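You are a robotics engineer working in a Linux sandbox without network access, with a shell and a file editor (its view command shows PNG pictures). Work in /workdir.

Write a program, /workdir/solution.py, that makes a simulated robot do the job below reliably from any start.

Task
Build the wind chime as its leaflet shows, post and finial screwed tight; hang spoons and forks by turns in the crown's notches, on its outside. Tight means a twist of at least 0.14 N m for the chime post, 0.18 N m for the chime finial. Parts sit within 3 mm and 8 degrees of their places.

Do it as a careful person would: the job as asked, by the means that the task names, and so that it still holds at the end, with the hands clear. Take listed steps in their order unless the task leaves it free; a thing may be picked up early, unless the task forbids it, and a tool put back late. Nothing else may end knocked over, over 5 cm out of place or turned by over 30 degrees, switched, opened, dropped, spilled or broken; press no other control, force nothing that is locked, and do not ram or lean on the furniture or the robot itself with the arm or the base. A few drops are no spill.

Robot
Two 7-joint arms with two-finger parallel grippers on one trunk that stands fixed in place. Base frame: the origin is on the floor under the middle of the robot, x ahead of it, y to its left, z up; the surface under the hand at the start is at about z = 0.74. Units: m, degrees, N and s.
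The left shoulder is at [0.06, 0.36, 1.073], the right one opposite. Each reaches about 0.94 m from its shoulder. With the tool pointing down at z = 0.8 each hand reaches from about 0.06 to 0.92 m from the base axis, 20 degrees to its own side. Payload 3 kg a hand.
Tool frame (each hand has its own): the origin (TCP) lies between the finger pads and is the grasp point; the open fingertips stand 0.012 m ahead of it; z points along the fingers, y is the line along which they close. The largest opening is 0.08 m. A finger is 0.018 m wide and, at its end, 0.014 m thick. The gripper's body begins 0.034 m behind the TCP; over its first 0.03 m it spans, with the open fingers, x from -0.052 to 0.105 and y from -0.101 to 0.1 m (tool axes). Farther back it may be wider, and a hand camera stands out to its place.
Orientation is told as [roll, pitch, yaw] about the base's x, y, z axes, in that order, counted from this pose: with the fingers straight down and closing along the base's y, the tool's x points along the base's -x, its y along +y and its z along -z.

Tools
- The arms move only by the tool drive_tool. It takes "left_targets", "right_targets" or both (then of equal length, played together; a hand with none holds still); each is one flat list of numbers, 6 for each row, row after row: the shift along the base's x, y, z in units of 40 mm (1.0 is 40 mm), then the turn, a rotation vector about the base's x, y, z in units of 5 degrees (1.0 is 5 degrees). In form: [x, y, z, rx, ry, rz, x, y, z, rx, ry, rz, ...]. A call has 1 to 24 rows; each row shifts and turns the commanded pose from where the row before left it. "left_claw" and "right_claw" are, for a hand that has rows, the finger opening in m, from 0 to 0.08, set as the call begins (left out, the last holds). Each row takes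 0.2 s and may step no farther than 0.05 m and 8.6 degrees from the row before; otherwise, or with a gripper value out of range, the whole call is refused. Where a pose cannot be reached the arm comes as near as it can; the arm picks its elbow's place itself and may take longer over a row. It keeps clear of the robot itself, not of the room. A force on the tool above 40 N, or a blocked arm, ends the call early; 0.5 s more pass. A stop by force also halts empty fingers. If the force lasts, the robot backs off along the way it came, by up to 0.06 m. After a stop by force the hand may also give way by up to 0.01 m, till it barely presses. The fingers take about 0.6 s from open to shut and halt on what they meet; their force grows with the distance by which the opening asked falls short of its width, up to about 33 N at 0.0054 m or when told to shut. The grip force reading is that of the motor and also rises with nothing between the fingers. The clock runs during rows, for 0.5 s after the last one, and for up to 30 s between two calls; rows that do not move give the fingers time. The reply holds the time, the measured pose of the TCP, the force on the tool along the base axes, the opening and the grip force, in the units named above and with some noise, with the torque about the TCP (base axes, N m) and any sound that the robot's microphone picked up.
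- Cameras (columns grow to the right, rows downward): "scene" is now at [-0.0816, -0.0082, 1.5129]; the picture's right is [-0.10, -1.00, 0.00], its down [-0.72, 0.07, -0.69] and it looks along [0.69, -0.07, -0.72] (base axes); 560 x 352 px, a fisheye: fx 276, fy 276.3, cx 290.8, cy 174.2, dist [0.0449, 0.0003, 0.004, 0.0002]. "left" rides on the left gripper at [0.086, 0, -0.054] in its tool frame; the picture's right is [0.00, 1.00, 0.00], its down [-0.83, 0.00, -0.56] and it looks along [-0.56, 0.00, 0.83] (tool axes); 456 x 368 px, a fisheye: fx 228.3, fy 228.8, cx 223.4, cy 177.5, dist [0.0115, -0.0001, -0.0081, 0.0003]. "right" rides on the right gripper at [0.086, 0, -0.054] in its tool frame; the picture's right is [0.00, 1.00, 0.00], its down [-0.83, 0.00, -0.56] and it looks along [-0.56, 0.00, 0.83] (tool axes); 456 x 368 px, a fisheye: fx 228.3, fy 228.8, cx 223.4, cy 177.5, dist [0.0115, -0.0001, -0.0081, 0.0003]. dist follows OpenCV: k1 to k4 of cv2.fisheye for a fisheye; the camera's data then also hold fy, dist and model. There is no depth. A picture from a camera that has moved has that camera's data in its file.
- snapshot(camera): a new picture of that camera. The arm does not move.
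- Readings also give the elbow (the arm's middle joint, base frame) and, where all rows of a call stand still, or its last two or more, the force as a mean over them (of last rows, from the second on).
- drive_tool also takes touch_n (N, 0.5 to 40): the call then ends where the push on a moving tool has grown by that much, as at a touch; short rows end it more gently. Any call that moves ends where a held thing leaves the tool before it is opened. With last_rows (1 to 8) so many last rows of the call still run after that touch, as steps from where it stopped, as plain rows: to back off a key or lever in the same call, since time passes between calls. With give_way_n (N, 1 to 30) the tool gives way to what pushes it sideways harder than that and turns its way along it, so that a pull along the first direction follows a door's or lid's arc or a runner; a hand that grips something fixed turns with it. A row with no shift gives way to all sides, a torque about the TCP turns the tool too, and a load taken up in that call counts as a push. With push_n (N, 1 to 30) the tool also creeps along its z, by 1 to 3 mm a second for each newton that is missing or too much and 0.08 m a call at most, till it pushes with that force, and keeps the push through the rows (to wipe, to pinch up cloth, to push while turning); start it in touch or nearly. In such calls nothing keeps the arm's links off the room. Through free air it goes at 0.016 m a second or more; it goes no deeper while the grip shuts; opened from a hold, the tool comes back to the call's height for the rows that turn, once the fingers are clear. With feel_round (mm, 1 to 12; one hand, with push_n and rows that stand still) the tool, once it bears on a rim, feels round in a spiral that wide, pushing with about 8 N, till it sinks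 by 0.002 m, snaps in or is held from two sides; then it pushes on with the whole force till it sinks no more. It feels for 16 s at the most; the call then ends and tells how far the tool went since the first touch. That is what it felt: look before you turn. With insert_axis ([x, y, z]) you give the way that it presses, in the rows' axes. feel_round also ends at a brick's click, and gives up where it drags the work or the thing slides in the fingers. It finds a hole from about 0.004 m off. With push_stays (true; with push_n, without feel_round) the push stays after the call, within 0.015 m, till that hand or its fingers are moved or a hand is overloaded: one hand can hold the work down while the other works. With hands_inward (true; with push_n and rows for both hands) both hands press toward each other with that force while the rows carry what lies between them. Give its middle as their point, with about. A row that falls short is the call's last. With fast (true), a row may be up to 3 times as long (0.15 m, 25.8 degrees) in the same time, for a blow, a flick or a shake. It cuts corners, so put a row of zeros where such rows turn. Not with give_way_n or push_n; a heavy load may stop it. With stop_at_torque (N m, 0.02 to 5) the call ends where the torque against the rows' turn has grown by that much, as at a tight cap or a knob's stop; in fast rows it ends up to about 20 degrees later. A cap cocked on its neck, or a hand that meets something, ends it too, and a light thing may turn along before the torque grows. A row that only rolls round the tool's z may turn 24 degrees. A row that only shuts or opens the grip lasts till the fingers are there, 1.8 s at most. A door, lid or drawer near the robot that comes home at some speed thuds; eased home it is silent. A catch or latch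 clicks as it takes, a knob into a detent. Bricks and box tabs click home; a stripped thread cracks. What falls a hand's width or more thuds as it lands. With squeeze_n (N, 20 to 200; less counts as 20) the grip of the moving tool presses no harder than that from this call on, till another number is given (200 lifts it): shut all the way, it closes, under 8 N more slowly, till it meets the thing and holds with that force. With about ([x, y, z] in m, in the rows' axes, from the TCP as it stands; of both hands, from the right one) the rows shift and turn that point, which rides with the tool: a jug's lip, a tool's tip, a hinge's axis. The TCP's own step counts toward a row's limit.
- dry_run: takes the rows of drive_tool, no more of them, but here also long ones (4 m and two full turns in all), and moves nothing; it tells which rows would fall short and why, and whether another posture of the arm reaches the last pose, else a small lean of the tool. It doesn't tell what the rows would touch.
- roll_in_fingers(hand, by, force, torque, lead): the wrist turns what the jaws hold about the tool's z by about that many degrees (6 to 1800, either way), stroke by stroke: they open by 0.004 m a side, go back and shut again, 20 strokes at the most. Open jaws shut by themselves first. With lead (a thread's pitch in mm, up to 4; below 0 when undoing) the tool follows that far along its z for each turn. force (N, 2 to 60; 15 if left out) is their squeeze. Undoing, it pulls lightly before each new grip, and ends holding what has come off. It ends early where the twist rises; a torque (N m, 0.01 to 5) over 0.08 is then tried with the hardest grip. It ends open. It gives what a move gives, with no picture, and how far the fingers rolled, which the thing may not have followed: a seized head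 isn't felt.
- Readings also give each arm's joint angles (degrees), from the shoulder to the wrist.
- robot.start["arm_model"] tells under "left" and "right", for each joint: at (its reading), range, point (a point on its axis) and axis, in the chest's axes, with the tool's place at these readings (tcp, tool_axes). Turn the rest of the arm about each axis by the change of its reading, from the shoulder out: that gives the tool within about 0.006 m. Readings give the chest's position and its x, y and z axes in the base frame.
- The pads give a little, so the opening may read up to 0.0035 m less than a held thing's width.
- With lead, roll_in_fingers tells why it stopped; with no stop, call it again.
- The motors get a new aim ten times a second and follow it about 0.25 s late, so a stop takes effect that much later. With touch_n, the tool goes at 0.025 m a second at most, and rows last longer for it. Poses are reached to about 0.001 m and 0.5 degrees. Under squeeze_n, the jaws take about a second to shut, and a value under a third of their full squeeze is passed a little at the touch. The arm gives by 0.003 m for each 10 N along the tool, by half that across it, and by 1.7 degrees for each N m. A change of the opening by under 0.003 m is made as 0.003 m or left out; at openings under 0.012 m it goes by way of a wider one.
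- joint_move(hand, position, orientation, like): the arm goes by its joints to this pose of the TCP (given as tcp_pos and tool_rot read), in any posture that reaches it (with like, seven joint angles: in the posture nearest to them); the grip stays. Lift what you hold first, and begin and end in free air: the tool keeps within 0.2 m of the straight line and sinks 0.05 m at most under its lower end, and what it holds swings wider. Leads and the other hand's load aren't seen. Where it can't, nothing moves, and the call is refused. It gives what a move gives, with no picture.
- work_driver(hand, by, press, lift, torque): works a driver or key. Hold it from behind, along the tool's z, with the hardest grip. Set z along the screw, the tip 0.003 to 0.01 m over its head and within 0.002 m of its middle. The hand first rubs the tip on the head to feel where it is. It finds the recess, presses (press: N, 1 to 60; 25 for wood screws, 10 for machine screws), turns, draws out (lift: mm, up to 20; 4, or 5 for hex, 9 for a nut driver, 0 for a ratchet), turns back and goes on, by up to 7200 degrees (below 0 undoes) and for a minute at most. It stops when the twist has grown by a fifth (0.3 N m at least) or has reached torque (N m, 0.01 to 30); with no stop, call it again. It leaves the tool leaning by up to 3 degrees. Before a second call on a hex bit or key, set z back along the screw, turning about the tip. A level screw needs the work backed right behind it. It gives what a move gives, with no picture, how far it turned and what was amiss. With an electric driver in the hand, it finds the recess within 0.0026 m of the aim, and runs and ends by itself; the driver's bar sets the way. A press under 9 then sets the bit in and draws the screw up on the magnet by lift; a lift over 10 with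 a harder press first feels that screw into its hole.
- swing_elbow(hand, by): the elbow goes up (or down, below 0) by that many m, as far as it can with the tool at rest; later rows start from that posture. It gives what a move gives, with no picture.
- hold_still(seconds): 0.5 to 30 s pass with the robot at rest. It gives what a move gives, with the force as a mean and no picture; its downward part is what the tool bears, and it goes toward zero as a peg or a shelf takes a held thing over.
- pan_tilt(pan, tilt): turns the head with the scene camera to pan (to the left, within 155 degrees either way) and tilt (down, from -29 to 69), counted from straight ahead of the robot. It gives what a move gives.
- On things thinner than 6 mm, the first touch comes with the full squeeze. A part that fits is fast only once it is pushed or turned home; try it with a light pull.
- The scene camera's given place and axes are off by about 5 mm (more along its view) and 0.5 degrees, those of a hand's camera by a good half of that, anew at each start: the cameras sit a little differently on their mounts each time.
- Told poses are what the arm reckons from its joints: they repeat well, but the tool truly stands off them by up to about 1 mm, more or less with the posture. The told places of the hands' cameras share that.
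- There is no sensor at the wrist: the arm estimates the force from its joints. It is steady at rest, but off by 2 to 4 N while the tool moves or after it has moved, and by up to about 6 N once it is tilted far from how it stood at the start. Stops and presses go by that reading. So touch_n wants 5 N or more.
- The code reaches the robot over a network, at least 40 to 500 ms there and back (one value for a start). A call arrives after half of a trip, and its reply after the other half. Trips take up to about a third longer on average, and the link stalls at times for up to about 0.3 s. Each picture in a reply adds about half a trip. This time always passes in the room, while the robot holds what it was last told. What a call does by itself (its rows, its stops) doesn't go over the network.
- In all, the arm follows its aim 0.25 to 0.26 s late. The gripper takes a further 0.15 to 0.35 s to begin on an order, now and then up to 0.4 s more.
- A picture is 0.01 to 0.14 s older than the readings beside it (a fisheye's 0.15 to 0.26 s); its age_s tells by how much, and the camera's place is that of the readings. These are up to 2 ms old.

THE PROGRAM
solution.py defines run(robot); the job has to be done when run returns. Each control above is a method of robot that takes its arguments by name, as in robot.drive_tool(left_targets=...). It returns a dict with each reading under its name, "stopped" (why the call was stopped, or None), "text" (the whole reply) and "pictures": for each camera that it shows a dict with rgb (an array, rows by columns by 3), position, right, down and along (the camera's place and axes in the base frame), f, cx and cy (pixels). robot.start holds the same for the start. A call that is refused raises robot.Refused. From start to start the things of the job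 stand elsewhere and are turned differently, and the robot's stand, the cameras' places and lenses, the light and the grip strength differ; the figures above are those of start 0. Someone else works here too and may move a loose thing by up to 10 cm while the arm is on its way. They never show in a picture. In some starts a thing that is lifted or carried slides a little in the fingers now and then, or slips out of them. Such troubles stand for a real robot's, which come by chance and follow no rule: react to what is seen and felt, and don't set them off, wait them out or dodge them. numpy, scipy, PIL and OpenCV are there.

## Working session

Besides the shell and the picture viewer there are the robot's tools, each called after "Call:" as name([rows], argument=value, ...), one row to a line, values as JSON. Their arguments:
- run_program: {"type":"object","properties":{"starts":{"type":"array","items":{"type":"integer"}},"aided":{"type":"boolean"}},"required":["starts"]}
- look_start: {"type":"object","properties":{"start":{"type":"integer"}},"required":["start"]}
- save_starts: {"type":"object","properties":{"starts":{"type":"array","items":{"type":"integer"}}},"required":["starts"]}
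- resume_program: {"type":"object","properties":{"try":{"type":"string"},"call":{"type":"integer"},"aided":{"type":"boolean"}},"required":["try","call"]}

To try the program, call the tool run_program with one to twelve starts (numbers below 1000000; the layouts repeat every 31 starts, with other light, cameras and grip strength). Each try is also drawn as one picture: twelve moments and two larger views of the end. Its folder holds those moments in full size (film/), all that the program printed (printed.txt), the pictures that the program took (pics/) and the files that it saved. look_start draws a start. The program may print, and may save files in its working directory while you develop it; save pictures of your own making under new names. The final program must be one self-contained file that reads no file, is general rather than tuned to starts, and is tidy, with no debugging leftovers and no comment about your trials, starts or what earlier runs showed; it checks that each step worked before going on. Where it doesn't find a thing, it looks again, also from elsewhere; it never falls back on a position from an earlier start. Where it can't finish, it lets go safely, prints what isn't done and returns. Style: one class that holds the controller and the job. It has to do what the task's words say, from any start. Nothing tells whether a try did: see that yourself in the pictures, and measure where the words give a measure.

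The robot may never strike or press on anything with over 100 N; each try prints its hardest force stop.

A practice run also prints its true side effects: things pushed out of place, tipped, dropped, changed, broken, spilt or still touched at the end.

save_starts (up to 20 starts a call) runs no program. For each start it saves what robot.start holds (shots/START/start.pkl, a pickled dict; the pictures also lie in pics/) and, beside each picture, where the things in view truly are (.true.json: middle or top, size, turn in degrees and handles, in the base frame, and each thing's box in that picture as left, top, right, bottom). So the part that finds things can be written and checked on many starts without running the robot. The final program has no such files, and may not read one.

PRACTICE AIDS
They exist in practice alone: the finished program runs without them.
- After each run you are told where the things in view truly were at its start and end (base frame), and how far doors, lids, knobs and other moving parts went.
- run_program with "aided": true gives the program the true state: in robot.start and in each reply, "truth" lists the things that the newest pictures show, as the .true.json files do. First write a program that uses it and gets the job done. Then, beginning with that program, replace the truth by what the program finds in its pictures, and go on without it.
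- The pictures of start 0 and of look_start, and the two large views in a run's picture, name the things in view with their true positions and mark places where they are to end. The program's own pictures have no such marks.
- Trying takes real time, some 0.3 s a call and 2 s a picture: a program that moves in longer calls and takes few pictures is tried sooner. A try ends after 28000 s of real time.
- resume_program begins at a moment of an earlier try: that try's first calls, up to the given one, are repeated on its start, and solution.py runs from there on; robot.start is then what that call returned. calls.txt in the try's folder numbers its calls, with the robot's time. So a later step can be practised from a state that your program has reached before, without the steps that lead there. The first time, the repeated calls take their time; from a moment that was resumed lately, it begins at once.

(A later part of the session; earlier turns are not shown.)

```bash
cd /workdir; sed -n 722,1013p src/f_job.py
```

```text
    def count_notches(self):
        """Sees how the crown is turned, and gives the spoons every other notch and the forks those between."""
        if not self.find_on_post("right", "crown") or "crown" not in self.built:
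            raise RuntimeError("the crown is not to be seen")
        first = self.outward("right", self.things["foot"]["place"]) - 112.5
        first += wrap(bearing(self.things["crown"]["axes"][:, 0]) - first, 45)
        self.notches = {name: first + 45 * k for name, k in zip(SLOTS, (1, 3, 5, 7, 0, 2, 4, 6))}

    def hung_at(self, name):
        """A spoon or fork as it hangs in its notch."""
        crown, yaw = self.things["crown"], self.notches[name]
        drift = wrap(bearing(crown["axes"][:, 0]) - yaw, 45)
        self.notches = {other: notch + drift for other, notch in self.notches.items()}
        return new_thing(name.split()[0], crown["place"] - 0.0745 * heading(yaw + drift) + 0.035 * UP, yaw + drift)

    def piece_grip(self, name, piece):
        """A grip of the right hand on a spoon's or fork's handle: lengthwise, or across it if it has fallen."""
        yaw, lean = attitude_along(piece)
        options = [(yaw + wound, lean + more) for wound in (0, 360) for more in (0, 4, 8, 12, 18, 24)]
        shifts = [np.zeros(3)]
        if "fallen" in piece:
            options = [(yaw + 180 * k, lean) for k in range(-1, 4) for lean in range(-40, 25, 8)]
            shifts = [MM * piece["axes"] @ (x, 0, z) for z in (-6, -13, -20) for x in (0, 4, -4)]
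        boxes = hand_boxes(opening_for(piece))
        for shift in shifts:
            grip = self.best_grip("right", [grasp_point(piece) + shift], boxes, options, [name])
            if grip:
                return grip[0], grip[1] + shift
        return None

    def pick_up(self, name):
        """Picks up a fallen spoon or fork by its handle; if it lies badly for that, lays it elsewhere."""
        if self.misses[name] % 2 or not self.piece_grip(name, self.things[name]):
            return self.fetch(name, self.things["foot"]["place"])
        self.misses[name] += 1
        self.grasp("right", name, lambda piece: self.piece_grip(name, piece))
        self.draw_out("right")
        self.misses[name] = 0

    def unhook(self, name):
        """Takes a spoon or fork off the crown, or off its rail and along that out of the rack."""
        hand, rack = "right", self.things["rack"]
        self.grasp(hand, name, lambda piece: self.piece_grip(name, piece))
        self.racked.discard(name)
        self.shift(hand, 0.016 * UP, pace=0.004)
        self.shift(hand, -0.022 * heading(self.attitude(hand)[0]), pace=0.005)
        self.shift(hand, 0.04 * UP, pace=0.02)
        (tcp, tool), along = self.pose(hand), rack["axes"][:, 1]
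        end = tcp + (0.16 - (tcp - rack["place"]) @ along) * along
        if inside(rack, tcp) > 0 and self.reaches(hand, end, tool):
            if self.room(hand, self.boxes(hand, 0.015), end, tool, self.obstacles()) > 0.008:
                self.move(hand, end)

    def hand_over(self, giver, taker, attitude):
        """Passes a thing to the other hand; the left takes a spoon or fork by its end, the right by its handle."""
        piece, tool, views = without(self.in_hand(giver), "grip"), stance(*attitude), [self.look(giver)]
        if taker == "left" and piece["kind"] in ENDS:
            piece["grip"] = ENDS[piece["kind"]]
        aside = SIDE[taker] * 0.08 * heading(ACROSS)
        self.travel(taker, grasp_point(piece) - 0.08 * tool[:, 2] + aside, attitude, opening_for(piece))
        for offset in ((0, 0.08, -0.05), (0, 0, -0.04)):
            self.move(taker, grasp_point(piece) + tool @ offset, attitude)
            views.append(self.look(taker))
        seen = relocate(views[1:], held_pose(views, piece), 1.5, 1.5, 2, 2, 7)
        print("  passed", ((grasp_point(seen) - grasp_point(piece)) * 1000).round(1), rotation_vector(seen["axes"] @ piece["axes"].T).round(1), round(seen["support"], 2))  # DEV
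        piece = seen if seen["support"] > 0.35 else piece
        if self.settle(taker, grasp_point(piece), pace=0.004, touch_n=8):
            self.fingers(taker, 0)
        if self.holds(taker, piece):
            del self.held[giver]
            self.note_held(taker, piece)
        empty = giver if taker in self.held else taker
        self.fingers(empty, min(self.width(empty) + 0.03, 0.08))
        self.shift(empty, -0.08 * self.pose(empty)[1][:, 2], pace=0.02)
        self.shift(empty, SIDE[empty] * 0.08 * heading(ACROSS), pace=0.03)
        if empty == taker:
            raise RuntimeError(f"the {taker} hand misses the {piece['name']}")

    def regrip(self):
        """Has the left hand hold a spoon or fork by its end while the right takes it more nearly lengthwise."""
        if "right" in self.held:
            slant = righting_lean(self.held["right"])
            spread = max(75 - abs(slant), 70 if slant > 0 else 34)
            self.travel("right", MEETING, (ACROSS - 180, -spread / 2) if slant > 0 else (ACROSS, spread / 2))
            self.hand_over("right", "left", (ACROSS - 180, spread / 2))
        held = self.held["left"]
        self.move("left", MEETING, (ACROSS - 180, min(righting_lean(held) % 360 / 2, 60)), held["place"])
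        yaw, lean = attitude_along(self.in_hand("left"))
        self.hand_over("left", "right", (wrap(yaw), np.clip(lean, -60, 60)))
        self.park("left")

    def held_lengthwise(self):
        """Tells whether the right hand holds a spoon or fork so that it can hang it on the crown."""
        held = self.held.get("right")
        return held is not None and "grip" not in held and held["axes"][1, 1] > 0 and -5 < righting_lean(held) < 30

    def facing(self, piece):
        """The yaw at which the right hand faces a hanging spoon or fork."""
        yaw, now = bearing(piece["axes"][:, 0]), self.attitude("right")[0]
        middle = now if abs(wrap(yaw - now)) < 20 else self.outward("right", piece["place"]) + 45
        return middle + wrap(yaw - middle)

    def face_hook(self, goal, out, rise, aside=0.0):
        """The pose of the right hand that holds its spoon or fork out from and above a goal, upright if in reach."""
        held, top = self.held["right"], goal["place"] + goal["axes"] @ (-out, aside, rise)
        attitudes = [(self.facing(goal), lean) for lean in np.arange(np.clip(righting_lean(held), 0, 26), -13, -2)]
        poses = [(top - stance(*attitude) @ held["place"], attitude) for attitude in attitudes]
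        return next((pose for pose in poses if self.reaches("right", pose[0], stance(*pose[1]), -0.003)), poses[0])

    def carry_round(self, goal):
        """Carries the held spoon or fork round the crown toward a goal, so that it would not fall far."""
        crown = self.things["crown"]["place"]
        middle = self.outward("right", crown) + 45
        first = middle + wrap(bearing(crown - self.pose("right")[0]) - middle)
        last = middle + wrap(self.facing(goal) - middle)
        for yaw in np.linspace(first, last, int(abs(last - first) / 40) + 2):
            swing = turn(UP, yaw - last)
            passed = dict(goal, place=crown + swing @ (goal["place"] - crown), axes=swing @ goal["axes"])
            self.hover("right", *self.face_hook(passed, 0.035, 0.025))

    def sight_notch(self, name):
        """Looks twice at the crown on the way to a notch; gives the spoon or fork as it is to hang there."""
        hand, views, axis = "right", [], self.things["foot"]["place"]
        inward = np.sign(wrap(self.notches[name] - self.outward(hand, axis)))
        for offsets in ((0.028, 0.025, 0.03 * inward), (0.021, 0.021)):
            place, attitude = self.face_hook(self.hung_at(name), *offsets)
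            outside_rim = apart(self.pose(hand)[0], axis) > apart(place, axis) - 0.005
            (self.hover if not views else self.move if outside_rim else self.travel)(hand, place, attitude)
            views.append(self.look(hand))
            crown = dict(self.things["crown"], behind=[self.things["bead 2"], self.things["dome"]])
            for step, count in ((2.5, 7), (4, 37)):
                crown = relocate(views, crown, step, 1, 0.3, 4, count, spins=(0, -9, 9, -18, 18))
                if crown["support"] > 0.45:
                    break
            print("  crown", crown["place"], round(bearing(crown["axes"][:, 0]), 1), round(crown["support"], 2))  # DEV
            if crown["support"] < 0.34:
                self.lost.append((hand, "crown"))
                raise RuntimeError("the crown is not where it was")
            self.things["crown"] = dict(crown, place=at_height(crown["place"], self.things["crown"]["place"][2]))
        return self.hung_at(name)

    def hook_on(self, goal):
        """Lowers the held spoon or fork till its hook is down over an edge, and lets go."""
        hand = "right"
        self.check_held(hand)
        attitude, hook = self.face_hook(goal, 0.014, 0.019)[1], point_of(self.held[hand], -0.03)
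        for way in LATTICE[:7]:
            aim = point_of(goal, -0.03) + 0.019 * UP + 0.002 * goal["axes"] @ way
            self.settle(hand, aim, attitude, hook, pace=0.005)
            self.shift(hand, -0.02 * UP, pace=0.002, touch_n=5)
            print("  hook", (self.in_hand(hand)["place"] - goal["place"]) @ goal["axes"] * 1000)  # DEV
            short = self.in_hand(hand)["place"][2] - goal["place"][2]
            if short < 0.003:
                self.release(hand)
                self.shift(hand, -0.021 * heading(attitude[0]), pace=0.004)  # strips off a handle that clings to a pad
                self.shift(hand, 0.03 * UP + 0.011 * heading(attitude[0]))
                return
            self.shift(hand, (0.019 - short) * UP)
        raise RuntimeError(f"the {self.held[hand]['name']} does not hook on")

    def seen_hanging(self, name, goal):
        """Tells whether the right hand sees a spoon or fork hang about as in a goal, and notes its place."""
        view = self.look("right")
        piece = max((relocate([view], dict(goal, place=goal["place"] + rise * UP), 2.5, 1.5, 3, 3, 7)
                     for rise in (0, 0.005)), key=lambda thing: thing["support"])
        ray, facing = piece["place"] - view["eye"], goal["axes"][:, 0]
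        piece["place"] = piece["place"] + ray * ((goal["place"] - piece["place"]) @ facing) / (ray @ facing)
        print("  hung", (piece["place"] - goal["place"]) @ goal["axes"] * 1000, piece["axes"][:, 2], round(piece["support"], 2))  # DEV
        there = likeness([view], piece) > 0.7
        if there:
            self.things[name] = piece
        return there

    def hang(self, name):
        """Hooks a spoon or fork into its notch."""
        if name in self.racked:
            self.return_rack()
        for _ in range(8):
            if self.held_lengthwise():
                break
            if self.held:
                self.regrip()
            else:
                (self.pick_up if "fallen" in self.things[name] else self.unhook)(name)
        else:
            raise RuntimeError(f"the {name} stays askew in the fingers")
        self.carry_round(self.hung_at(name))
        goal = self.sight_notch(name)
        self.hook_on(goal)
        if not self.seen_hanging(name, goal):
            self.lost.append(("right", name))
            raise RuntimeError(f"the {name} does not hang on the crown")
        _, aside, above = (point_of(self.things[name], -0.03) - point_of(goal, -0.03)) @ goal["axes"]
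        if abs(aside) > 0.0027 or above > 0.0035:
            raise RuntimeError(f"the {name} is not down in its notch")
        self.built.append(name)

    def find_hanging(self, name):
        """Tells whether a spoon or fork that has left the fingers hangs on the crown or on its rail."""
        for goal in (self.hung_at(name), in_rack(self.things["rack"], name)):
            yaw = self.facing(goal)
            self.hover("right", goal["place"] + 0.035 * UP - 0.015 * heading(yaw), (yaw, 0), 0.05)
            if self.seen_hanging(name, goal):
                return True
        return False

    # ------------------------------------------------------------ the whole job

    def find_lost(self):
        """Looks for what has left the fingers or was not in its place."""
        while self.lost:
            hand, name = self.lost[-1]
            if name in SLOTS:
                found = "laid" not in self.things[name] and self.find_hanging(name)
            else:
                near = name in self.built or apart(self.things[name]["place"], self.things["foot"]["place"]) < 0.02
                found = name in SEATS and near and self.find_on_post(hand, name)
            if not found:
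                self.search(hand, name)
            self.lost.pop()

    def back_off(self, hand):
        """Takes a hand a little away from whatever it is near."""
        if hand in self.held and self.held[hand]["kind"] == "foot":
            self.lost.append((hand, self.release(hand)))
        if hand in self.held:
            self.shift(hand, 0.03 * UP, pace=0.005, touch_n=10)
            return
        for _ in range(3):
            (tcp, tool), width = self.pose(hand), np.clip(self.width(hand), 0.04, 0.08)
            if self.headroom(hand, hand_boxes(width), tcp, tool, self.obstacles()) > 0.015:
                return
            self.fingers(hand, width)
            self.shift(hand, -0.05 * tool[:, 2], pace=0.005, touch_n=10, squeeze_n=200)

    def recover(self):
        """After a mishap: takes the hands clear, sets down a part that is still held, and looks for what is lost."""
        for hand in SIDE:
            with contextlib.suppress(RuntimeError):
                self.back_off(hand)
        for hand in sorted(SIDE, key=lambda other: other in self.held):
            held = self.held.get(hand)
            if held and ("grip" in held or not (held["name"] in ("post", "tube") or self.held_lengthwise())):
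                with contextlib.suppress(RuntimeError):
                    self.put_down(hand, self.things["foot"]["place"])
            self.park(hand)
        self.find_lost()

    def leave_off(self):
        """Puts down or hangs back what the hands still hold, and takes them clear."""
        self.lost.clear()
        self.recover()
        if self.held_lengthwise():
            goal = in_rack(self.things["rack"], self.held["right"]["name"])
            self.hover("right", *self.face_hook(goal, 0.018, 0.021))
            self.hook_on(goal)
        for hand in SIDE:
            if hand in self.held:
                self.put_down(hand, self.things["foot"]["place"])
        self.return_rack()
        for hand in SIDE:
            self.park(hand)

    def attempt(self, step, *arguments):
        """Tries a step up to seven times; tells whether it worked."""
        for again in range(7):
            try:
                if again:
                    self.recover()
                step(*arguments)
                return True
            except (RuntimeError, ValueError, LookupError, self.robot.Refused) as trouble:
                print("Trouble:", trouble)
                if not isinstance(trouble, RuntimeError): print(__import__("traceback").format_exc())  # DEV
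        return False

    def run(self):
        steps = [("find the parts", self.survey), ("place the foot", self.place_foot),
                 ("screw on the post", self.fit_post),
                 *((f"put on the {name}", self.stack_part, name) for name in list(STACK)[:-1]),
                 ("screw on the finial", self.fit_finial),
                 ("find the notches", self.count_notches), *((f"hang {name}", self.hang, name) for name in SLOTS),
                 ("put back the rack", self.return_rack), ("take the hand clear", self.park, "right")]
        while steps and self.attempt(*steps[0][1:]):
            steps.pop(0)
        if steps:
            self.attempt(self.leave_off)
            print("Not done:", ", ".join(step[0] for step in steps))


def run(robot):
    WindChime(robot).run()
```

```bash
cd /workdir; cat src/e_robot.py
```

```text
# ---------------------------------------------------------------- the controller

SIDE = {"left": 1, "right": -1}
SURVEY = {"left": [(0.50, 0.33, 1.02, 0, 0), (0.50, 0.10, 1.0, 0, 0), (0.62, 0.2, 1.04, 0, -25)],
          "right": [(0.48, -0.4, 1.0, 0, 0), (0.64, -0.36, 1.04, 0, -25), (0.48, -0.2, 1.0, 0, 0)]}
# Where the hands pass a spoon or fork to each other, and the heading from the right hand to the left.
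MEETING, ACROSS = np.array([0.55, -0.08, 1.1]), 100
EMPTY = 0.0008  # the opening under which shut fingers hold nothing
WORK_AREA = (0.48, -0.6), (0.97, 0.55)
HOMES = {"board": ((0.55, -0.1), (0.95, 0.5)), "rack": ((0.55, -0.6), (0.95, -0.1))}
# What each hand has to find, what it first takes its bearings from, and its turned views as (yaw, y).
LOOKOUT = {"left": (["board", "crown", "foot", "tube", "disc", "bead 1", "bead 2", "post", "dome", "finial"],
                    ["board", "crown", "foot", "tube"], [(-60, 0.34), (60, 0.05)]),
           "right": (["rack"], ["foot", "rack"], [(60, -0.37), (-60, -0.12)])}


class WindChime:
    def __init__(self, robot):
        self.robot = robot
        self.reading = robot.start
        self.shoulder, self.mount, self.cloth, self.views = {}, {}, {}, {}
        for hand in SIDE:
            picture, (tcp, tool) = robot.start["pictures"][hand], self.pose(hand)
            axes = np.array([picture[key] for key in ("right", "down", "along")]) @ tool
            self.mount[hand] = [(picture["position"] - tcp) @ tool, Rotation.from_matrix(axes).as_matrix()]
            self.shoulder[hand] = np.add(robot.start["chest position"], robot.start["arm_model"][hand]["point"][1])
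        self.things = {}  # by name, in the base frame
        self.held = {}  # by hand, in the tool frame
        self.built = []  # the names of what sits on the foot
        self.racked = set(SLOTS)  # the names of what hangs in the rack
        self.lost = []  # the hands and names of what has slipped and is yet to be found
        self.rack_home = None  # where the rack belongs, while it is slid aside
        self.vacated = []  # places and radii where the first pictures show things that may be moved
        self.misses = collections.Counter()  # by name, how often a fallen thing was reached for in vain
        self.notches = {}  # for each spoon and fork, the yaw at which the right hand hooks it on
        self.doubtful = {"finial"}  # the names of parts that may rest in any way
        self.studied = []  # the hands whose cameras are closely calibrated
        self.wall = min(self.pose("right")[0][1] - 0.11, -0.53)  # how far to the right the room is known to be free

    # ------------------------------------------------------------ moving

    def pose(self, hand):
        tool = Rotation.from_euler("xyz", self.reading[hand + "_tool_rot"], degrees=True).as_matrix()
        return np.array(self.reading[hand + "_tcp_pos"]), tool @ FINGERS_DOWN

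    def outward(self, hand, place):
        return bearing(place - self.shoulder[hand])

    def attitude(self, hand):
        """The hand's yaw, counted on as far as its wrist is wound, and its lean."""
        tcp, tool = self.pose(hand)
        forearm, bend, wrist = self.reading[hand + "_joint angles"][4:]
        wound = self.outward(hand, tcp) + SIDE[hand] * (wrist + forearm * np.cos(np.radians(bend)))
        yaw = wound + wrap(bearing(tool[:, 1]) - 90 - wound)
        return np.array([yaw, np.degrees(np.arctan2(tool[:, 2] @ heading(yaw), -tool[2, 2]))])

    def width(self, hand):
        return self.reading[hand + "_width"]

    def drive(self, hand, rows, width=None, **options):
        """Plays rows of shifts (m) and turns (degrees); tells whether they ran to their end without a touch."""
        goal = self.pose(hand)[0] + np.sum(rows, axis=0)[:3]
        rows = np.array(rows) / [0.04, 0.04, 0.04, 5, 5, 5]
        if width is not None and hand not in self.held:
            options[hand + "_claw"] = width
        for first in range(0, len(rows), 24):
            options[hand + "_targets"] = rows[first:first + 24].ravel().tolist()
            self.reading = self.robot.drive_tool(**options)
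            self.check_grip(hand)
            if "leant on" in self.reading["text"]:
                raise RuntimeError(f"the {hand} arm touches something")
            if "asked" in (self.reading["stopped"] or ""):
                return False
            if self.reading["stopped"]:
                raise RuntimeError(f"the {hand} hand met something")
        if np.linalg.norm(self.pose(hand)[0] - goal) > 0.012:
            raise RuntimeError(f"the {hand} arm fell short")
        return True

    def shift(self, hand, by, pace=0.01, **options):
        count = int(np.linalg.norm(by) / pace) + 1
        return self.drive(hand, [[*np.divide(by, count), 0, 0, 0]] * count + [[0] * 6], **options)

    def move(self, hand, place, attitude=None, point=np.zeros(3), pace=0.04, spin=7.0, **options):
        """Takes a point of the tool straight to a place while the hand turns to a yaw and lean."""
        (tcp, tool), first = self.pose(hand), self.attitude(hand)
        last = first if attitude is None else np.array(attitude, float)
        slant, start = rotation_vector(tool @ stance(*first).T), tcp + tool @ point
        degrees = np.linalg.norm(last - first) + np.linalg.norm(slant)
        if hand in self.held:
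            pace, spin = min(pace, 0.012), min(spin, 4)
        count = int(max(np.linalg.norm(place - start) / pace, degrees / spin)) + 1
        rows = []
        for share in np.linspace(0, 1, count + 1)[1:]:
            next_tool = turn(slant, 1 - share) @ stance(*(first + share * (last - first)))
            next_tcp = start + share * (place - start) - next_tool @ point
            rows.append([*(next_tcp - tcp), *rotation_vector(next_tool @ tool.T)])
            tcp, tool = next_tcp, next_tool
        return self.drive(hand, rows + [[0] * 6], **options)

    def settle(self, hand, place, attitude=None, point=np.zeros(3), **options):
        """Like move, and then takes out what the arm fell short."""
        if not self.move(hand, place, attitude, point, **options):
            return False
        for _ in range(3):
            tcp, tool = self.pose(hand)
            miss = place - tcp - tool @ point
            if np.hypot(np.linalg.norm(miss[:2]), miss[2] / 2) < 0.4 * MM:
                break
            self.shift(hand, 0.7 * miss)
        return np.linalg.norm(miss) < 3 * MM

    def fingers(self, hand, width):
        self.drive(hand, [[0] * 6] * 5, width)

    def twist(self, hand):
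        """Waits a moment; gives the torque on the tool about the vertical."""
        self.reading = self.robot.hold_still(seconds=1.0)
        return self.reading[hand + "_ft_torque"][2]

    # ------------------------------------------------------------ keeping clear

    def reaches(self, hand, place, tool, stretch=0.0):
        return np.linalg.norm(forearm(self.shoulder[hand], place, tool)[0] - self.shoulder[hand]) < 0.703 + stretch

    def wrist_bend(self, hand, place, tool):
        """The sine of the wrist's bend toward the robot, or 1 if it bends aside; it stops at about -0.55."""
        along = forearm(self.shoulder[hand], place, tool)[1]
        side = heading(self.outward(hand, place) + 90)
        return np.cross(along, tool[:, 2]) @ side if abs(tool[:, 2] @ side) < 0.26 else 1.0

    def bends_back(self, hand, place, tool):
        """Tells whether the wrist is straight or bent back; turning there would wind the forearm to its stop."""
        return self.wrist_bend(hand, place, tool) < 0.2

    def floor(self, points, margin=0.001):
        """The height of the table, the board or the rack's base under points."""
        return TABLE + sum(height * (inside(self.things[name], points) > -margin)
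                           for name, height in (("board", 0.008), ("rack", 0.01)) if name in self.things)

    def obstacles(self, ignore=()):
        clouds = [surface(thing) - 0.003 * UP * (name == "board")
                  for name, thing in self.things.items() if name not in ignore]
        return np.vstack(clouds + [np.zeros((1, 3))])

    def boxes(self, hand, width):
        boxes = hand_boxes(width)
        if hand in self.held:
            points = surface(self.held[hand])
            slices = [points[points[:, 0] // 0.025 == k] for k in np.unique(points[:, 0] // 0.025)]
            boxes = np.vstack([boxes, [np.stack([part.min(0), part.max(0)], 1) for part in slices]])
        return boxes

    def off_wall(self, hand, boxes, tcp, tool):
        balls = forearm_balls(self.shoulder[hand], tcp, tool)
        return min(corners(boxes, tcp, tool)[:, 1].min(), balls[:, 1].min() - 0.05) - self.wall

    def room(self, hand, boxes, tcp, tool, points):
        """How far the hand and the forearm stay from the wall and the points."""
        ends, balls = corners(boxes, tcp, tool), forearm_balls(self.shoulder[hand], tcp, tool)
        if (ends[:, 2] < self.floor(ends, 0.004) + 0.0005).any():
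            return 0.0
        return min(gap(boxes, tcp, tool, points), self.off_wall(hand, boxes, tcp, tool) + 0.011,
                   spatial.distance.cdist(balls, points[points[:, 2] > 0.8]).min(initial=1) - 0.062)

    def headroom(self, hand, boxes, tcp, tool, points):
        """The least room on the way straight up."""
        return min(self.room(hand, boxes, tcp + rise * UP, tool, points) for rise in np.arange(0, 0.25, 0.02))

    def best_grip(self, hand, places, boxes, options, ignore=(), aslant=False):
        """Of the (yaw, lean) options, the one with most room at the places and above them, or else behind the tool.

        Gives it with a small shift of the grasp point that keeps the fingers off the floor and off edges.
        """
        points, best = self.obstacles(ignore), (-1, None)
        for (yaw, lean), back in itertools.product(options, (0, 0.003, -0.003)):
            tool, wound = stance(yaw, lean), yaw - self.outward(hand, places[0])
            ends = corners(boxes, places[0] - back * heading(yaw), tool)
            rise = max((self.floor(ends, 0.004) + 0.0015 - ends[:, 2]).max(), 0)
            offset = rise * UP - back * heading(yaw)
            cost = 1e-5 * abs(wound) + 1e-4 * abs(lean) + abs(back) + rise
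            cost += 0.004 * self.bends_back(hand, places[0], tool)
            too_high = rise > places[0][2] - ends[::len(boxes), 2].min() - 0.0025
            if too_high or not -115 < -SIDE[hand] * wound < 205 or 0.014 - cost < best[0]:
                continue
            out, stretch, least_bend = (-tool[:, 2], 0.008, 0.2) if aslant else (UP, 0, -0.5)
            passed = [place + h * out for place in places for h in (0, 0.08)]
            if all(self.reaches(hand, place, tool, stretch) and self.wrist_bend(hand, place, tool) > least_bend
                   for place in passed):
                room = min(self.room(hand, boxes, place + offset + h * out, tool, points)
                           for place in places for h in (0, 0.02, 0.05, 0.09, 0.14))
                if room > 0.003 and min(room, 0.014) - cost > best[0]:
                    best = min(room, 0.014) - cost, ((yaw, lean), offset)
        return best[1]

    def all_round(self, hand, place, leans):
        return [(self.outward(hand, place) + SIDE[hand] * a, lean) for a in range(-190, 101, 10) for lean in leans]

    def ceiling(self, hand, way):
        """How high the hand gets over a waypoint (place and attitude); 0 if it is out of reach."""
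        return next((z for z in np.arange(1.35, 0.75, -0.01)
                     if self.reaches(hand, at_height(way, z), stance(*way[3:]))), 0)

    def at_ease(self, hand, way):
        """Tells whether the arm can pass a waypoint with its elbow and wrist bent."""
        pose = way[:3], stance(*way[3:])
        return self.reaches(hand, *pose, 0.012) and not self.bends_back(hand, *pose)

    def route(self, hand, place, attitude, width):
        """Waypoints that lead from above the hand to above a pose, over or round all things."""
        tcp = self.pose(hand)[0]
        first, last = np.r_[tcp, self.attitude(hand)], np.r_[place, attitude]
        boxes, points = self.boxes(hand, max(self.width(hand), width or 0)), self.obstacles()
        detours = [[first + share * (last - first) + np.r_[far * heading(bearing(place - tcp) + aside), 0, 0]]
                   for far in (0.08, 0.18) for aside in range(0, 360, 45) for share in (0.5, 0.9, 0.1)]
        detours.sort(key=lambda via: apart(via[0], first) + apart(via[0], last))

        def awkward_start(way):
            return apart(way, tcp) < 0.08 and not self.at_ease(hand, way)

        for margin, via in itertools.product((0.015, 0.004), [[]] + detours):
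            ways = np.array([first, *via, last])
            lowest, highest = ways[:, 2].copy(), np.array([self.ceiling(hand, way) for way in ways])
            if not highest[1:-1].all():
                continue
            for level in np.arange(lowest.max(), max(highest.max(), lowest.max()) + 0.01, 0.015):
                ways[:, 2] = np.maximum(np.minimum(level, highest), lowest)
                path = np.vstack([np.linspace(a, b, int(np.abs((b - a) / (0.02, 0.02, 0.02, 8, 8)).max()) + 2)
                                  for a, b in zip(ways, ways[1:])])
                under_way = itertools.dropwhile(awkward_start, path)
                if (all(self.room(hand, boxes, way[:3], stance(*way[3:]), points) > margin for way in path)
                        and all(self.at_ease(hand, way) for way in under_way)):
                    return list(ways)
        raise RuntimeError(f"the {hand} hand finds no free way")

    def travel(self, hand, place, attitude, width=None):
        """Goes to a pose over and round all things."""
        for way in self.route(hand, place, attitude, width) + [np.r_[place, attitude]]:
            if np.any(np.abs(way - np.r_[self.pose(hand)[0], self.attitude(hand)]) > [0.002, 0.002, 0.002, 1, 1]):
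                self.move(hand, way[:3], way[3:], width=width)

    def hover(self, hand, place, attitude, width=None):
        """Goes as near to a pose as it is free and within reach."""
        boxes, points, tool = self.boxes(hand, width or self.width(hand)), self.obstacles(), stance(*attitude)
        place = np.array(place, float)
        for _ in range(100):
            if self.off_wall(hand, boxes, place, tool) < 0.005:
                place[1] += 0.005
            elif not self.reaches(hand, place, tool):
                place -= 0.01 * heading(self.outward(hand, place))
            elif self.room(hand, boxes, place, tool, points) < 0.015:
                place += 0.01 * UP
            else:
                break
        self.travel(hand, place, attitude, width)

    def askew(self, hand):
        """How far the upper arm or the forearm is twisted; that grows as the hand goes round."""
        angles = np.abs(self.reading[hand + "_joint angles"])
        return max(angles[2], angles[4] - 30)

    def raise_elbow(self, hand):
        """Brings the elbow back over the arm if it has swung aside, so that the forearm is where it is reckoned."""
        if self.askew(hand) > 25:
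            self.reading = self.robot.swing_elbow(hand=hand, by=0.1)

    def park(self, hand):
        """Takes an empty hand out of the way; it goes the last bit by its joints, to get the elbow over the arm."""
        side = SIDE[hand]
        places = [[0.42, max(0.45 * side, self.wall + 0.13), 1.05]]
        if hand in self.held or np.linalg.norm(self.pose(hand)[0] - places[0]) < 0.02:
            return
        try:
            self.travel(hand, np.array([0.5, 0.34 * side, 1.07]), (0, 0))
        except RuntimeError:
            if self.pose(hand)[0][2] < 1.06:
                raise
        if self.askew(hand) > 50:
            places.insert(0, [0.5, 0.3 * side, 1.15])
            self.move(hand, np.array(places[0]))
        for place in places:
            wound = -side * self.outward(hand, place)
            self.reading = self.robot.joint_move(hand=hand, position=place, orientation=[0, 0, 0],
                                                 like=[wound, -30, 0, 150, 0, 60, wound])

    # ------------------------------------------------------------ seeing

    def look(self, hand):
        picture = self.robot.snapshot(camera=hand)["pictures"][hand]
        return make_view(picture, *self.pose(hand), self.width(hand), self.mount[hand], self.cloth.get(hand))

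    def overview(self, hand):
        self.park(hand)
        views = []
        for x, y, z, yaw, lean in SURVEY[hand]:
            self.hover(hand, (x, y, z), (yaw, lean))
            views.append(self.look(hand))
        self.cloth.setdefault(hand, np.median([view["cloth"] for view in views], axis=0))
        return views

    def look_round(self, hand, place):
        """Three views of what lies under a place, from round about it."""
        views = []
        for wound in (-130, -40, 50):
            yaw = self.outward(hand, place) + SIDE[hand] * wound
            self.hover(hand, place + 0.02 * heading(yaw), (yaw, 0), 0.08)
            views.append(self.look(hand))
        return views

    def look_at_piece(self, piece):
        """Close views of a fallen spoon or fork: from its open side if it leans, and never across the chime."""
        place, views = middle_of(piece) + 0.09 * UP, []
        if piece["axes"][2, 2] > 0.8:
            middle = self.outward("right", place) + 45
            for aside in (-30, 0, 30):
                yaw = middle + np.clip(wrap(bearing(piece["axes"][:, 2]) - middle) + aside, -160, 160)
                self.hover("right", piece["place"] + 0.03 * UP - 0.015 * heading(yaw), (yaw, 0), 0.08)
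                views.append(self.look("right"))
            return views
        if place[1] < self.things["foot"]["place"][1]:
            return self.look_round("right", place)
        self.park("right")
        views = self.look_round("left", place)
        self.park("left")
        return views

    def note(self, name, thing):
        """Keeps a thing's place, and with it that of whatever stands on it."""
        if name == "foot":
            for other in self.built:
                self.things[other]["place"] = self.things[other]["place"] + thing["place"] - self.things[name]["place"]
        if name == "rack":
            for other in self.racked:
                self.things[other] = in_rack(thing, other)
        self.things[name] = thing

    def guesses(self, views, kind, low, high, fallen):
        """How and where between two corners a thing may rest, and how well the colours speak for that."""
        shape = SHAPES[kind]
        if shape["colour"] == "wood":
            for place, yaw, score in oblong_candidates(views, shape, low, high, 5):
                yield new_thing(kind, place, yaw), score
            return
        for place, score in round_candidates(views, shape, low, high, 5):
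            if not fallen or min(apart(place, shoulder) for shoulder in self.shoulder.values()) < 0.89:
                for guess in upright_guesses(kind, at_height(place, self.floor(place)))[:1 if fallen else None]:
                    yield guess, score
        if fallen and "half" in shape:
            for place, yaw, score in oblong_candidates(views, shape, np.maximum(low, (0, -0.3)), high, 3):
                for toward in (yaw, yaw + 180):
                    yield tipped(new_thing(kind, place), toward, 92 if kind == "post" else 90, self.floor(place)), score

    def identify(self, views, name, low, high, fallen=False, least=0.55):
        """Looks for a thing between two corners, where no other is known; tells whether it is there."""
        kind, best = name.split()[0], (least, None)
        others = [thing for other, thing in self.things.items()
                  if other != name and "rings" in thing["shape"] and "rings" in SHAPES[kind]
                  and (not fallen or thing["shape"]["colour"] == SHAPES[kind]["colour"]
                       or other == "foot" and kind in ("post", "finial"))]
        for guess, score in self.guesses(views, kind, low, high, fallen):
            if any(apart(surface(guess).mean(0), thing["place"]) < radius_of(thing) + 0.008 for thing in others):
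                continue
            if kind == "finial":
                thing = finial_pose(views, guess, guess["place"][2], True)
            elif fallen and kind in MARKS:
                thing = resting_pose(views, guess, guess["place"][2])
            else:
                thing = relocate(views, guess, 5, 1.5, *looseness(guess), count=7 if "wires" in guess["shape"] else 19)
            if kind in ("post", "tube"):
                axis = np.linspace(point_of(thing, 0.01), point_of(thing, 2 * thing["shape"]["half"][0] - 0.01), 20)
                total, seen = colour_plan(views, thing["shape"]["colour"], axis[None])
                score = total.sum() / (seen.sum() + 5) - 0.3 * (not stands(thing))
            merit = thing["support"] + 0.5 * score
            print("   cand", name, guess["place"].round(3), round(float(score), 2), round(thing["support"], 2), thing["axes"][:, 2].round(2))  # DEV
            if merit > best[0]:
                best = merit, thing
        if best[1]:
            self.note(name, best[1])
        return best[1] is not None

    def search(self, hand, name):
        """Finds a thing anew: first round where it was, then all over the table."""
        if name in self.racked:
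            name = "rack"
        if name in SLOTS:
            return self.find_fallen(name)
        if name.split()[0] in TILTS:
            self.doubtful.add(name)
        if name in self.things:
            middle, views = self.things[name]["place"], []
            yaw = self.outward(hand, middle)
            for aside in (-0.06, 0.06):
                self.hover(hand, at_height(middle, 1.0) - 0.06 * heading(yaw) + aside * heading(yaw + 90), (yaw, 0))
                views.append(self.look(hand))
            least = {"finial": 0.4, "post": 0.6, "rack": 0.6, "board": 0.6}.get(name, 0.8)
            if self.identify(views, name, middle[:2] - 0.14, middle[:2] + 0.14, True, least):
                return
        for eye in sorted(SIDE, key=lambda other: other != hand):
            if eye != hand:
                self.park(hand)
            found = self.identify(self.overview(eye), name, *WORK_AREA, True)
            if eye != hand:
                self.park(eye)
            if found:
                return
        raise RuntimeError(f"the {name} is not to be found")

    def fallen_pieces(self, views, name, middle, reach):
        """How a spoon or fork may have come to rest within some reach of a place, the likeliest first."""
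        kind = name.split()[0]
        grid = ground_grid(middle[:2] - reach - 0.07, middle[:2] + reach + 0.07, 0.003)
        grid[..., 2] = self.floor(grid) + 0.005
        found = streak_candidates(views, grid, 4)
        for place, yaw, _ in oblong_candidates(views, SHAPES[kind], middle[:2] - reach, middle[:2] + reach, 3):
            if all(apart(place, other) > 0.01 or abs(wrap(yaw - along, 180)) > 5 for other, along in found):
                found.append((place, yaw))
        guesses = list(leaning_guesses(kind, self.things["rack"]))
        for place, yaw in found:
            guesses += lying_guesses(kind, at_height(place, self.floor(place)), yaw)
        guesses = [guess for guess in guesses if apart(middle_of(guess), middle) < 1.5 * reach
                   and min(apart(middle_of(guess), shoulder) for shoulder in self.shoulder.values()) < 0.87]
        return fallen_poses(views, guesses, self.obstacles([name]))

    def find_fallen(self, name):
        """Finds a spoon or fork that hangs nowhere: first round where it was, then all over the table."""
        middle = at_height(middle_of(self.things[name]), TABLE)
        best = self.things[name] = dict(toppled(name.split()[0], middle, 0, 90, 0), merit=0.6)
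        for reach, least in ((0.2, 0.7), (0.5, 0.6)):
            views = self.look_round("right", at_height(middle, 0.97)) if reach < 0.5 else self.overview("right")
            for guess in self.fallen_pieces(views, name, middle, reach):
                print("  guess", middle_of(guess), round(guess["merit"], 2), attitude_along(guess))  # DEV
                if best["merit"] < min(guess["merit"] + 0.2, 0.95):
                    self.things[name] = guess
                    pieces = self.fallen_pieces(self.look_at_piece(guess), name, middle_of(guess), 0.04)
                    best = self.things[name] = max([best, *pieces], key=lambda piece: piece["merit"])
                    print("  fallen", [(middle_of(piece), round(piece["merit"], 2), attitude_along(piece)) for piece in pieces[:1]])  # DEV
            if best["merit"] > least:
                return
        raise RuntimeError(f"the {name} is not to be found")

    def study(self, name, hand="left"):
        """Sees from three sides, close by, how a part rests, if that is in doubt."""
        for _ in range(3):
            if name not in self.doubtful:
                return
            thing = self.things[name]
            middle = point_of(thing, KNURL) if name == "finial" else middle_of(thing)
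            views = self.look_round(hand, middle + (0.045 if thing["kind"] in ("finial", "bead") else 0.07) * UP)
            floors = np.unique(self.floor(middle + np.array([0.006 * heading(a) for a in range(0, 360, 45)])))
            thing = max((resting_pose(views, thing, floor) for floor in floors), key=lambda other: other["support"])
            print("  study", name, thing["place"], round(bearing(thing["axes"][:, 2])), round(np.degrees(np.arccos(thing["axes"][2, 2]))), round(thing["support"], 2))  # DEV
            if thing["support"] > 0.4:
                self.things[name] = thing
                self.doubtful.remove(name)
            else:
                self.search(hand, name)

    def follow(self, views, thing):
        """Fits a loose thing anew as the hand comes nearer; its support tells whether it is still there."""
        if "views" in thing:
            there = overlap([colour_window(views[-1], "brass", point_of(thing, KNURL))], thing) ** 1.3
            return dict(finial_pose(thing["views"] + views, thing, thing["floor"], False), support=there)
        if len(views) == 1:
            return relocate(views, thing, 3, 0.7, *looseness(thing))
        return relocate(views, thing, 2, 0.7, *looseness(thing), count=7, lifts=(0, -2.5, 2.5))

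    def grounded(self, thing):
        """A thing as it was seen, but no lower than the table or the board lets it be."""
        points = surface(thing)
        return dict(thing, place=thing["place"] + max(np.min(self.floor(points)) - points[:, 2].min(), 0) * UP)

    def calibrate(self, hand, views, names):
        """Finds how the hand's camera truly sits, from things seen with the hand turned variously."""
        names, mount = [name for name in names if name in self.things], list(self.mount[hand])
        things = [dict(self.things[name]) for name in names]
        for name, thing in zip(names, things):
            thing["place"] = at_height(thing["place"], TABLE if name == "rack" else self.floor(thing["place"]))
            thing["slack"] = slack_of(6, 0.3, 0, looseness(thing)[1])
        fit(views, things, (6, 5, 4, 3, 3, 2, 2, 1.5), mount)
        print("mount", hand, (mount[0] * 1000).round(2), [round(t["support"], 2) for t in things], things[0]["place"])  # DEV
        if max((thing["support"] for thing in things), default=0) < 0.5:
            return False
        self.mount[hand] = mount
        for name, thing in zip(names, things):
            self.note(name, thing)
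        return True

    def find_wall(self, views):
        """Takes the wall to stand where the cloth ends on the right."""
        grid = ground_grid((0.58, -0.9), (0.95, -0.3), 0.005) + TABLE * UP
        cloth, seen = colour_plan(views, "cloth", grid)
        self.wall = min(grid[0, np.cumsum(0.5 - cloth.sum(0) / (seen.sum(0) + 1)).argmax() + 1, 1], -0.53)
        print("wall", self.wall)  # DEV

    def survey(self):
        """Finds all things of the job."""
        for hand in SIDE:
            self.move(hand, at_height(self.pose(hand)[0], 1.08), width=0.08)
        self.park("right")
        for hand, (names, marks, extra) in LOOKOUT.items():
            views = self.views[hand] = self.overview(hand)
            for name in marks:
                if name not in self.things:
                    self.identify(views, name, *HOMES.get(name, WORK_AREA))
            for yaw, y in extra:
                self.hover(hand, (0.66, y, 1.04), (yaw, 0))
                views.append(self.look(hand))
            self.calibrate(hand, views, marks[hand == "left":])
            for name in names:
                if name not in self.things or name == "board":
                    if not self.identify(views, name, *HOMES.get(name, WORK_AREA)):
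                        self.search(hand, name)
            if hand == "right":
                self.find_wall(views)
            self.park(hand)
        self.vacated = [(self.things["foot"]["place"], 0.078), (self.things["finial"]["place"], 0.04)]
```

```bash
cd /workdir; cat dev/sh.sh; ls runs/071_start130 | head; grep -n "^#9[2-9]\|^9[2-9]" runs/071_start130/log.txt | head -30 | cut -c1-260; sed -n 92,100p runs/071_start130/calls.txt | cut -c1-250
```

```text
#!/bin/bash
grep -v '^      \.\|view \|cand\|>>\|park\|rests\|back_off\|rim_grip\|look_round' /workdir/runs/$1/log.txt | sed 's/np.float64//g; s/  */ /g; s/^ //' | cut -c1-${3:-84} | head -${2:-50}
calls.txt
film
film.png
log.txt
pics
printed.txt
solution.py
state_0.pkl
state_102.pkl
state_105.pkl
209:#99 recover
92 176.8 s drive_tool
93 179.0 s drive_tool
94 180.6 s drive_tool
95 184.4 s drive_tool
96 187.3 s drive_tool
97 192.7 s drive_tool
98 197.7 s drive_tool
99 200.2 s drive_tool
100 202.4 s drive_tool
```

```bash
cd /workdir; sed -n 185,225p runs/071_start130/log.txt | cut -c1-260; ls runs/071_start130/film runs/071_start130/pics | head -60; ls runs/071_start130/ | tr '\n' ' '
```

```text
      .84 drive r t162 [0.661, -0.3122, 1.0703] [0.1, -0.2, 54.9] F [0.3, 0.1, 1.0] Tz -0.19 w 0.0797 0.0 q -33 12 40 106 -8 64 -45
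      .85 drive r t164 [0.5006, -0.3403, 1.0708] [0.0, 0.3, -0.1] F [0.7, 0.6, -0.1] Tz -0.13 w 0.0797 0.1 q -37 -23 37 138 15 62 -10
      .86 joint r t166 [0.4202, -0.45, 1.0501] [-0.1, -0.1, -0.2] F [-0.3, 0.3, 1.2] Tz -0.04 w 0.0797 0.1 q -14 -30 0 152 0 58 -14
      .87 drive r t169 [0.6579, -0.3301, 1.0496] [-0.1, -12.1, 75.6] F [-0.4, 1.0, -0.8] Tz -0.17 w 0.0547 0.1 q 2 8 -2 112 14 57 -83
      .88 drive r t170 [0.6569, -0.3302, 1.0038] [0.3, -12.1, 74.9] F [-0.9, 1.1, 0.4] Tz -0.19 w 0.0547 0.1 q 2 11 -2 115 15 52 -84
      .89 drive r t171 [0.658, -0.3292, 1.0028] [-0.2, -11.6, 75.0] F [0.2, 0.2, 1.0] Tz -0.09 w 0.0547 0.0 q 2 11 -2 116 15 51 -84
  #89 raise_elbow right
      .90 drive r t173 [0.6633, -0.3085, 0.8955] [-0.2, -11.6, 75.0] F [-0.1, 1.5, 1.1] Tz -0.05 w 0.0547 0.0 q 2 22 1 118 18 38 -86
      .91 drive r t176 [0.6652, -0.3017, 0.8652] [0.2, -11.9, 75.0] F [-1.5, 0.8, 1.4] Tz -0.18 w 0.0547 0.1 q 2 26 2 117 19 35 -86
      .92 drive r t177 [0.665, -0.302, 0.8665] [0.1, -11.9, 75.0] F [-1.2, 0.8, 1.2] Tz -0.26 w 0.0547 0.1 q 2 26 2 117 19 35 -86
  #92 shut right spoon 1
      .93 drive r t179 [0.6651, -0.3015, 0.8673] [-0.3, -11.9, 75.1] F [-0.1, 2.1, 3.7] Tz -0.17 w 0.0104 30.5 q 2 25 2 117 18 35 -86
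  #93 draw_out right
      .94 drive r t181 [0.6644, -0.3019, 0.8784] [0.1, -11.9, 75.0] F [-0.1, 0.1, -2.5] Tz -0.23 w 0.0104 29.9 q 2 24 2 117 18 36 -86
      .95 drive r t184 [0.588, -0.3656, 0.8785] [0.2, -11.9, 75.1] F [0.8, 0.8, -0.6] Tz -0.2 w 0.0104 30.3 q -3 14 1 133 22 32 -95
  #95 put_down right [0.7719, -0.1141, 0.74]
      .96 drive r t187 [0.5874, -0.3653, 0.934] [0.1, -11.9, 75.0] F [0.1, 1.1, -1.5] Tz -0.3 w 0.0104 29.8 q -3 7 0 132 18 40 -92
      .97 drive r t193 [0.5871, -0.3679, 0.9338] [0.2, 19.0, -13.2] F [-0.3, 0.4, -2.9] Tz -0.19 w 0.0104 29.9 q 5 17 -7 115 6 67 7
      .98 drive r t198 [0.5881, -0.3708, 0.9346] [-0.2, 46.0, -91.2] F [-0.5, 1.5, -1.3] Tz -0.03 w 0.0106 29.8 q -4 16 -11 123 53 67 44
   #98 raise_elbow right
      .99 drive r t200 [0.5897, -0.371, 0.8523] [0.3, 45.8, -91.6] F [0.7, 1.9, 1.0] Tz -0.05 w 0.0106 30.0 q -3 25 -11 122 59 62 36
    >> 99 stops so far: 1, the hardest at 64 N
    >> 99 stopped in row 10 (right hand): the force on the tool passed its limit at 64 N (the readings are from after the stop); the commanded pose is now the measured one
Trouble: the right hand met something
#99 recover
 #99 back_off left
 #99 back_off right
      .100 drive r t202 [0.5893, -0.3705, 0.8805] [0.4, 45.8, -91.3] F [-0.5, 2.4, -2.1] Tz -0.17 w 0.0104 30.4 q -3 22 -11 123 57 64 38
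    >> 100 stops so far: 1, the hardest at 64 N
 #100 park left
 #100 put_down right [0.7719, -0.1141, 0.74]
      .101 drive r t205 [0.5896, -0.3711, 0.9346] [-0.2, 45.8, -91.8] F [-0.1, 0.9, -2.0] Tz -0.22 w 0.0104 30.5 q -2 16 -12 123 53 67 44
    >> 101 stops so far: 1, the hardest at 64 N
  #101 raise_elbow right
      .102 drive r t208 [0.5891, -0.3715, 0.8518] [0.2, 45.6, -91.4] F [-1.7, 4.1, 0.0] Tz -0.44 w 0.0106 30.3 q -3 25 -10 122 58 62 36
    >> 102 stops so far: 2, the hardest at 64 N
    >> 102 stopped in row 11 (right hand): the force on the tool passed its limit at 58 N (the readings are from after the stop); the commanded pose is now the measured one
 #102 park right
 #102 find_lost
Trouble: 'spoon 1'
Traceback (most recent call last):
runs/071_start130/film:
00_0s.png
01_11s.png
02_43s.png
03_56s.png
04_68s.png
05_83s.png
06_102s.png
07_115s.png
08_138s.png
09_171s.png
10_205s.png
11_222s.png

runs/071_start130/pics:
000_left.json
000_left.png
000_right.json
000_right.png
000_scene.json
000_scene.png
013_left.json
013_left.png
016_left.json
016_left.png
020_left.json
020_left.png
023_left.json
023_left.png
025_left.json
025_left.png
033_right.json
033_right.png
036_right.json
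036_right.png
040_right.json
040_right.png
044_right.json
044_right.png
046_right.json
046_right.png
054_right.json
054_right.png
056_right.json
056_right.png
059_right.json
059_right.png
064_right.json
064_right.png
067_right.json
067_right.png
069_right.json
069_right.png
072_right.json
072_right.png
086_right.json
086_right.png
088_right.json
088_right.png
091_right.json
calls.txt film film.png log.txt pics printed.txt solution.py state_0.pkl state_102.pkl state_105.pkl state_41.pkl state_52.pkl state_65.pkl state_67.pkl state_83.pkl state_99.pkl views00.pkl 
```

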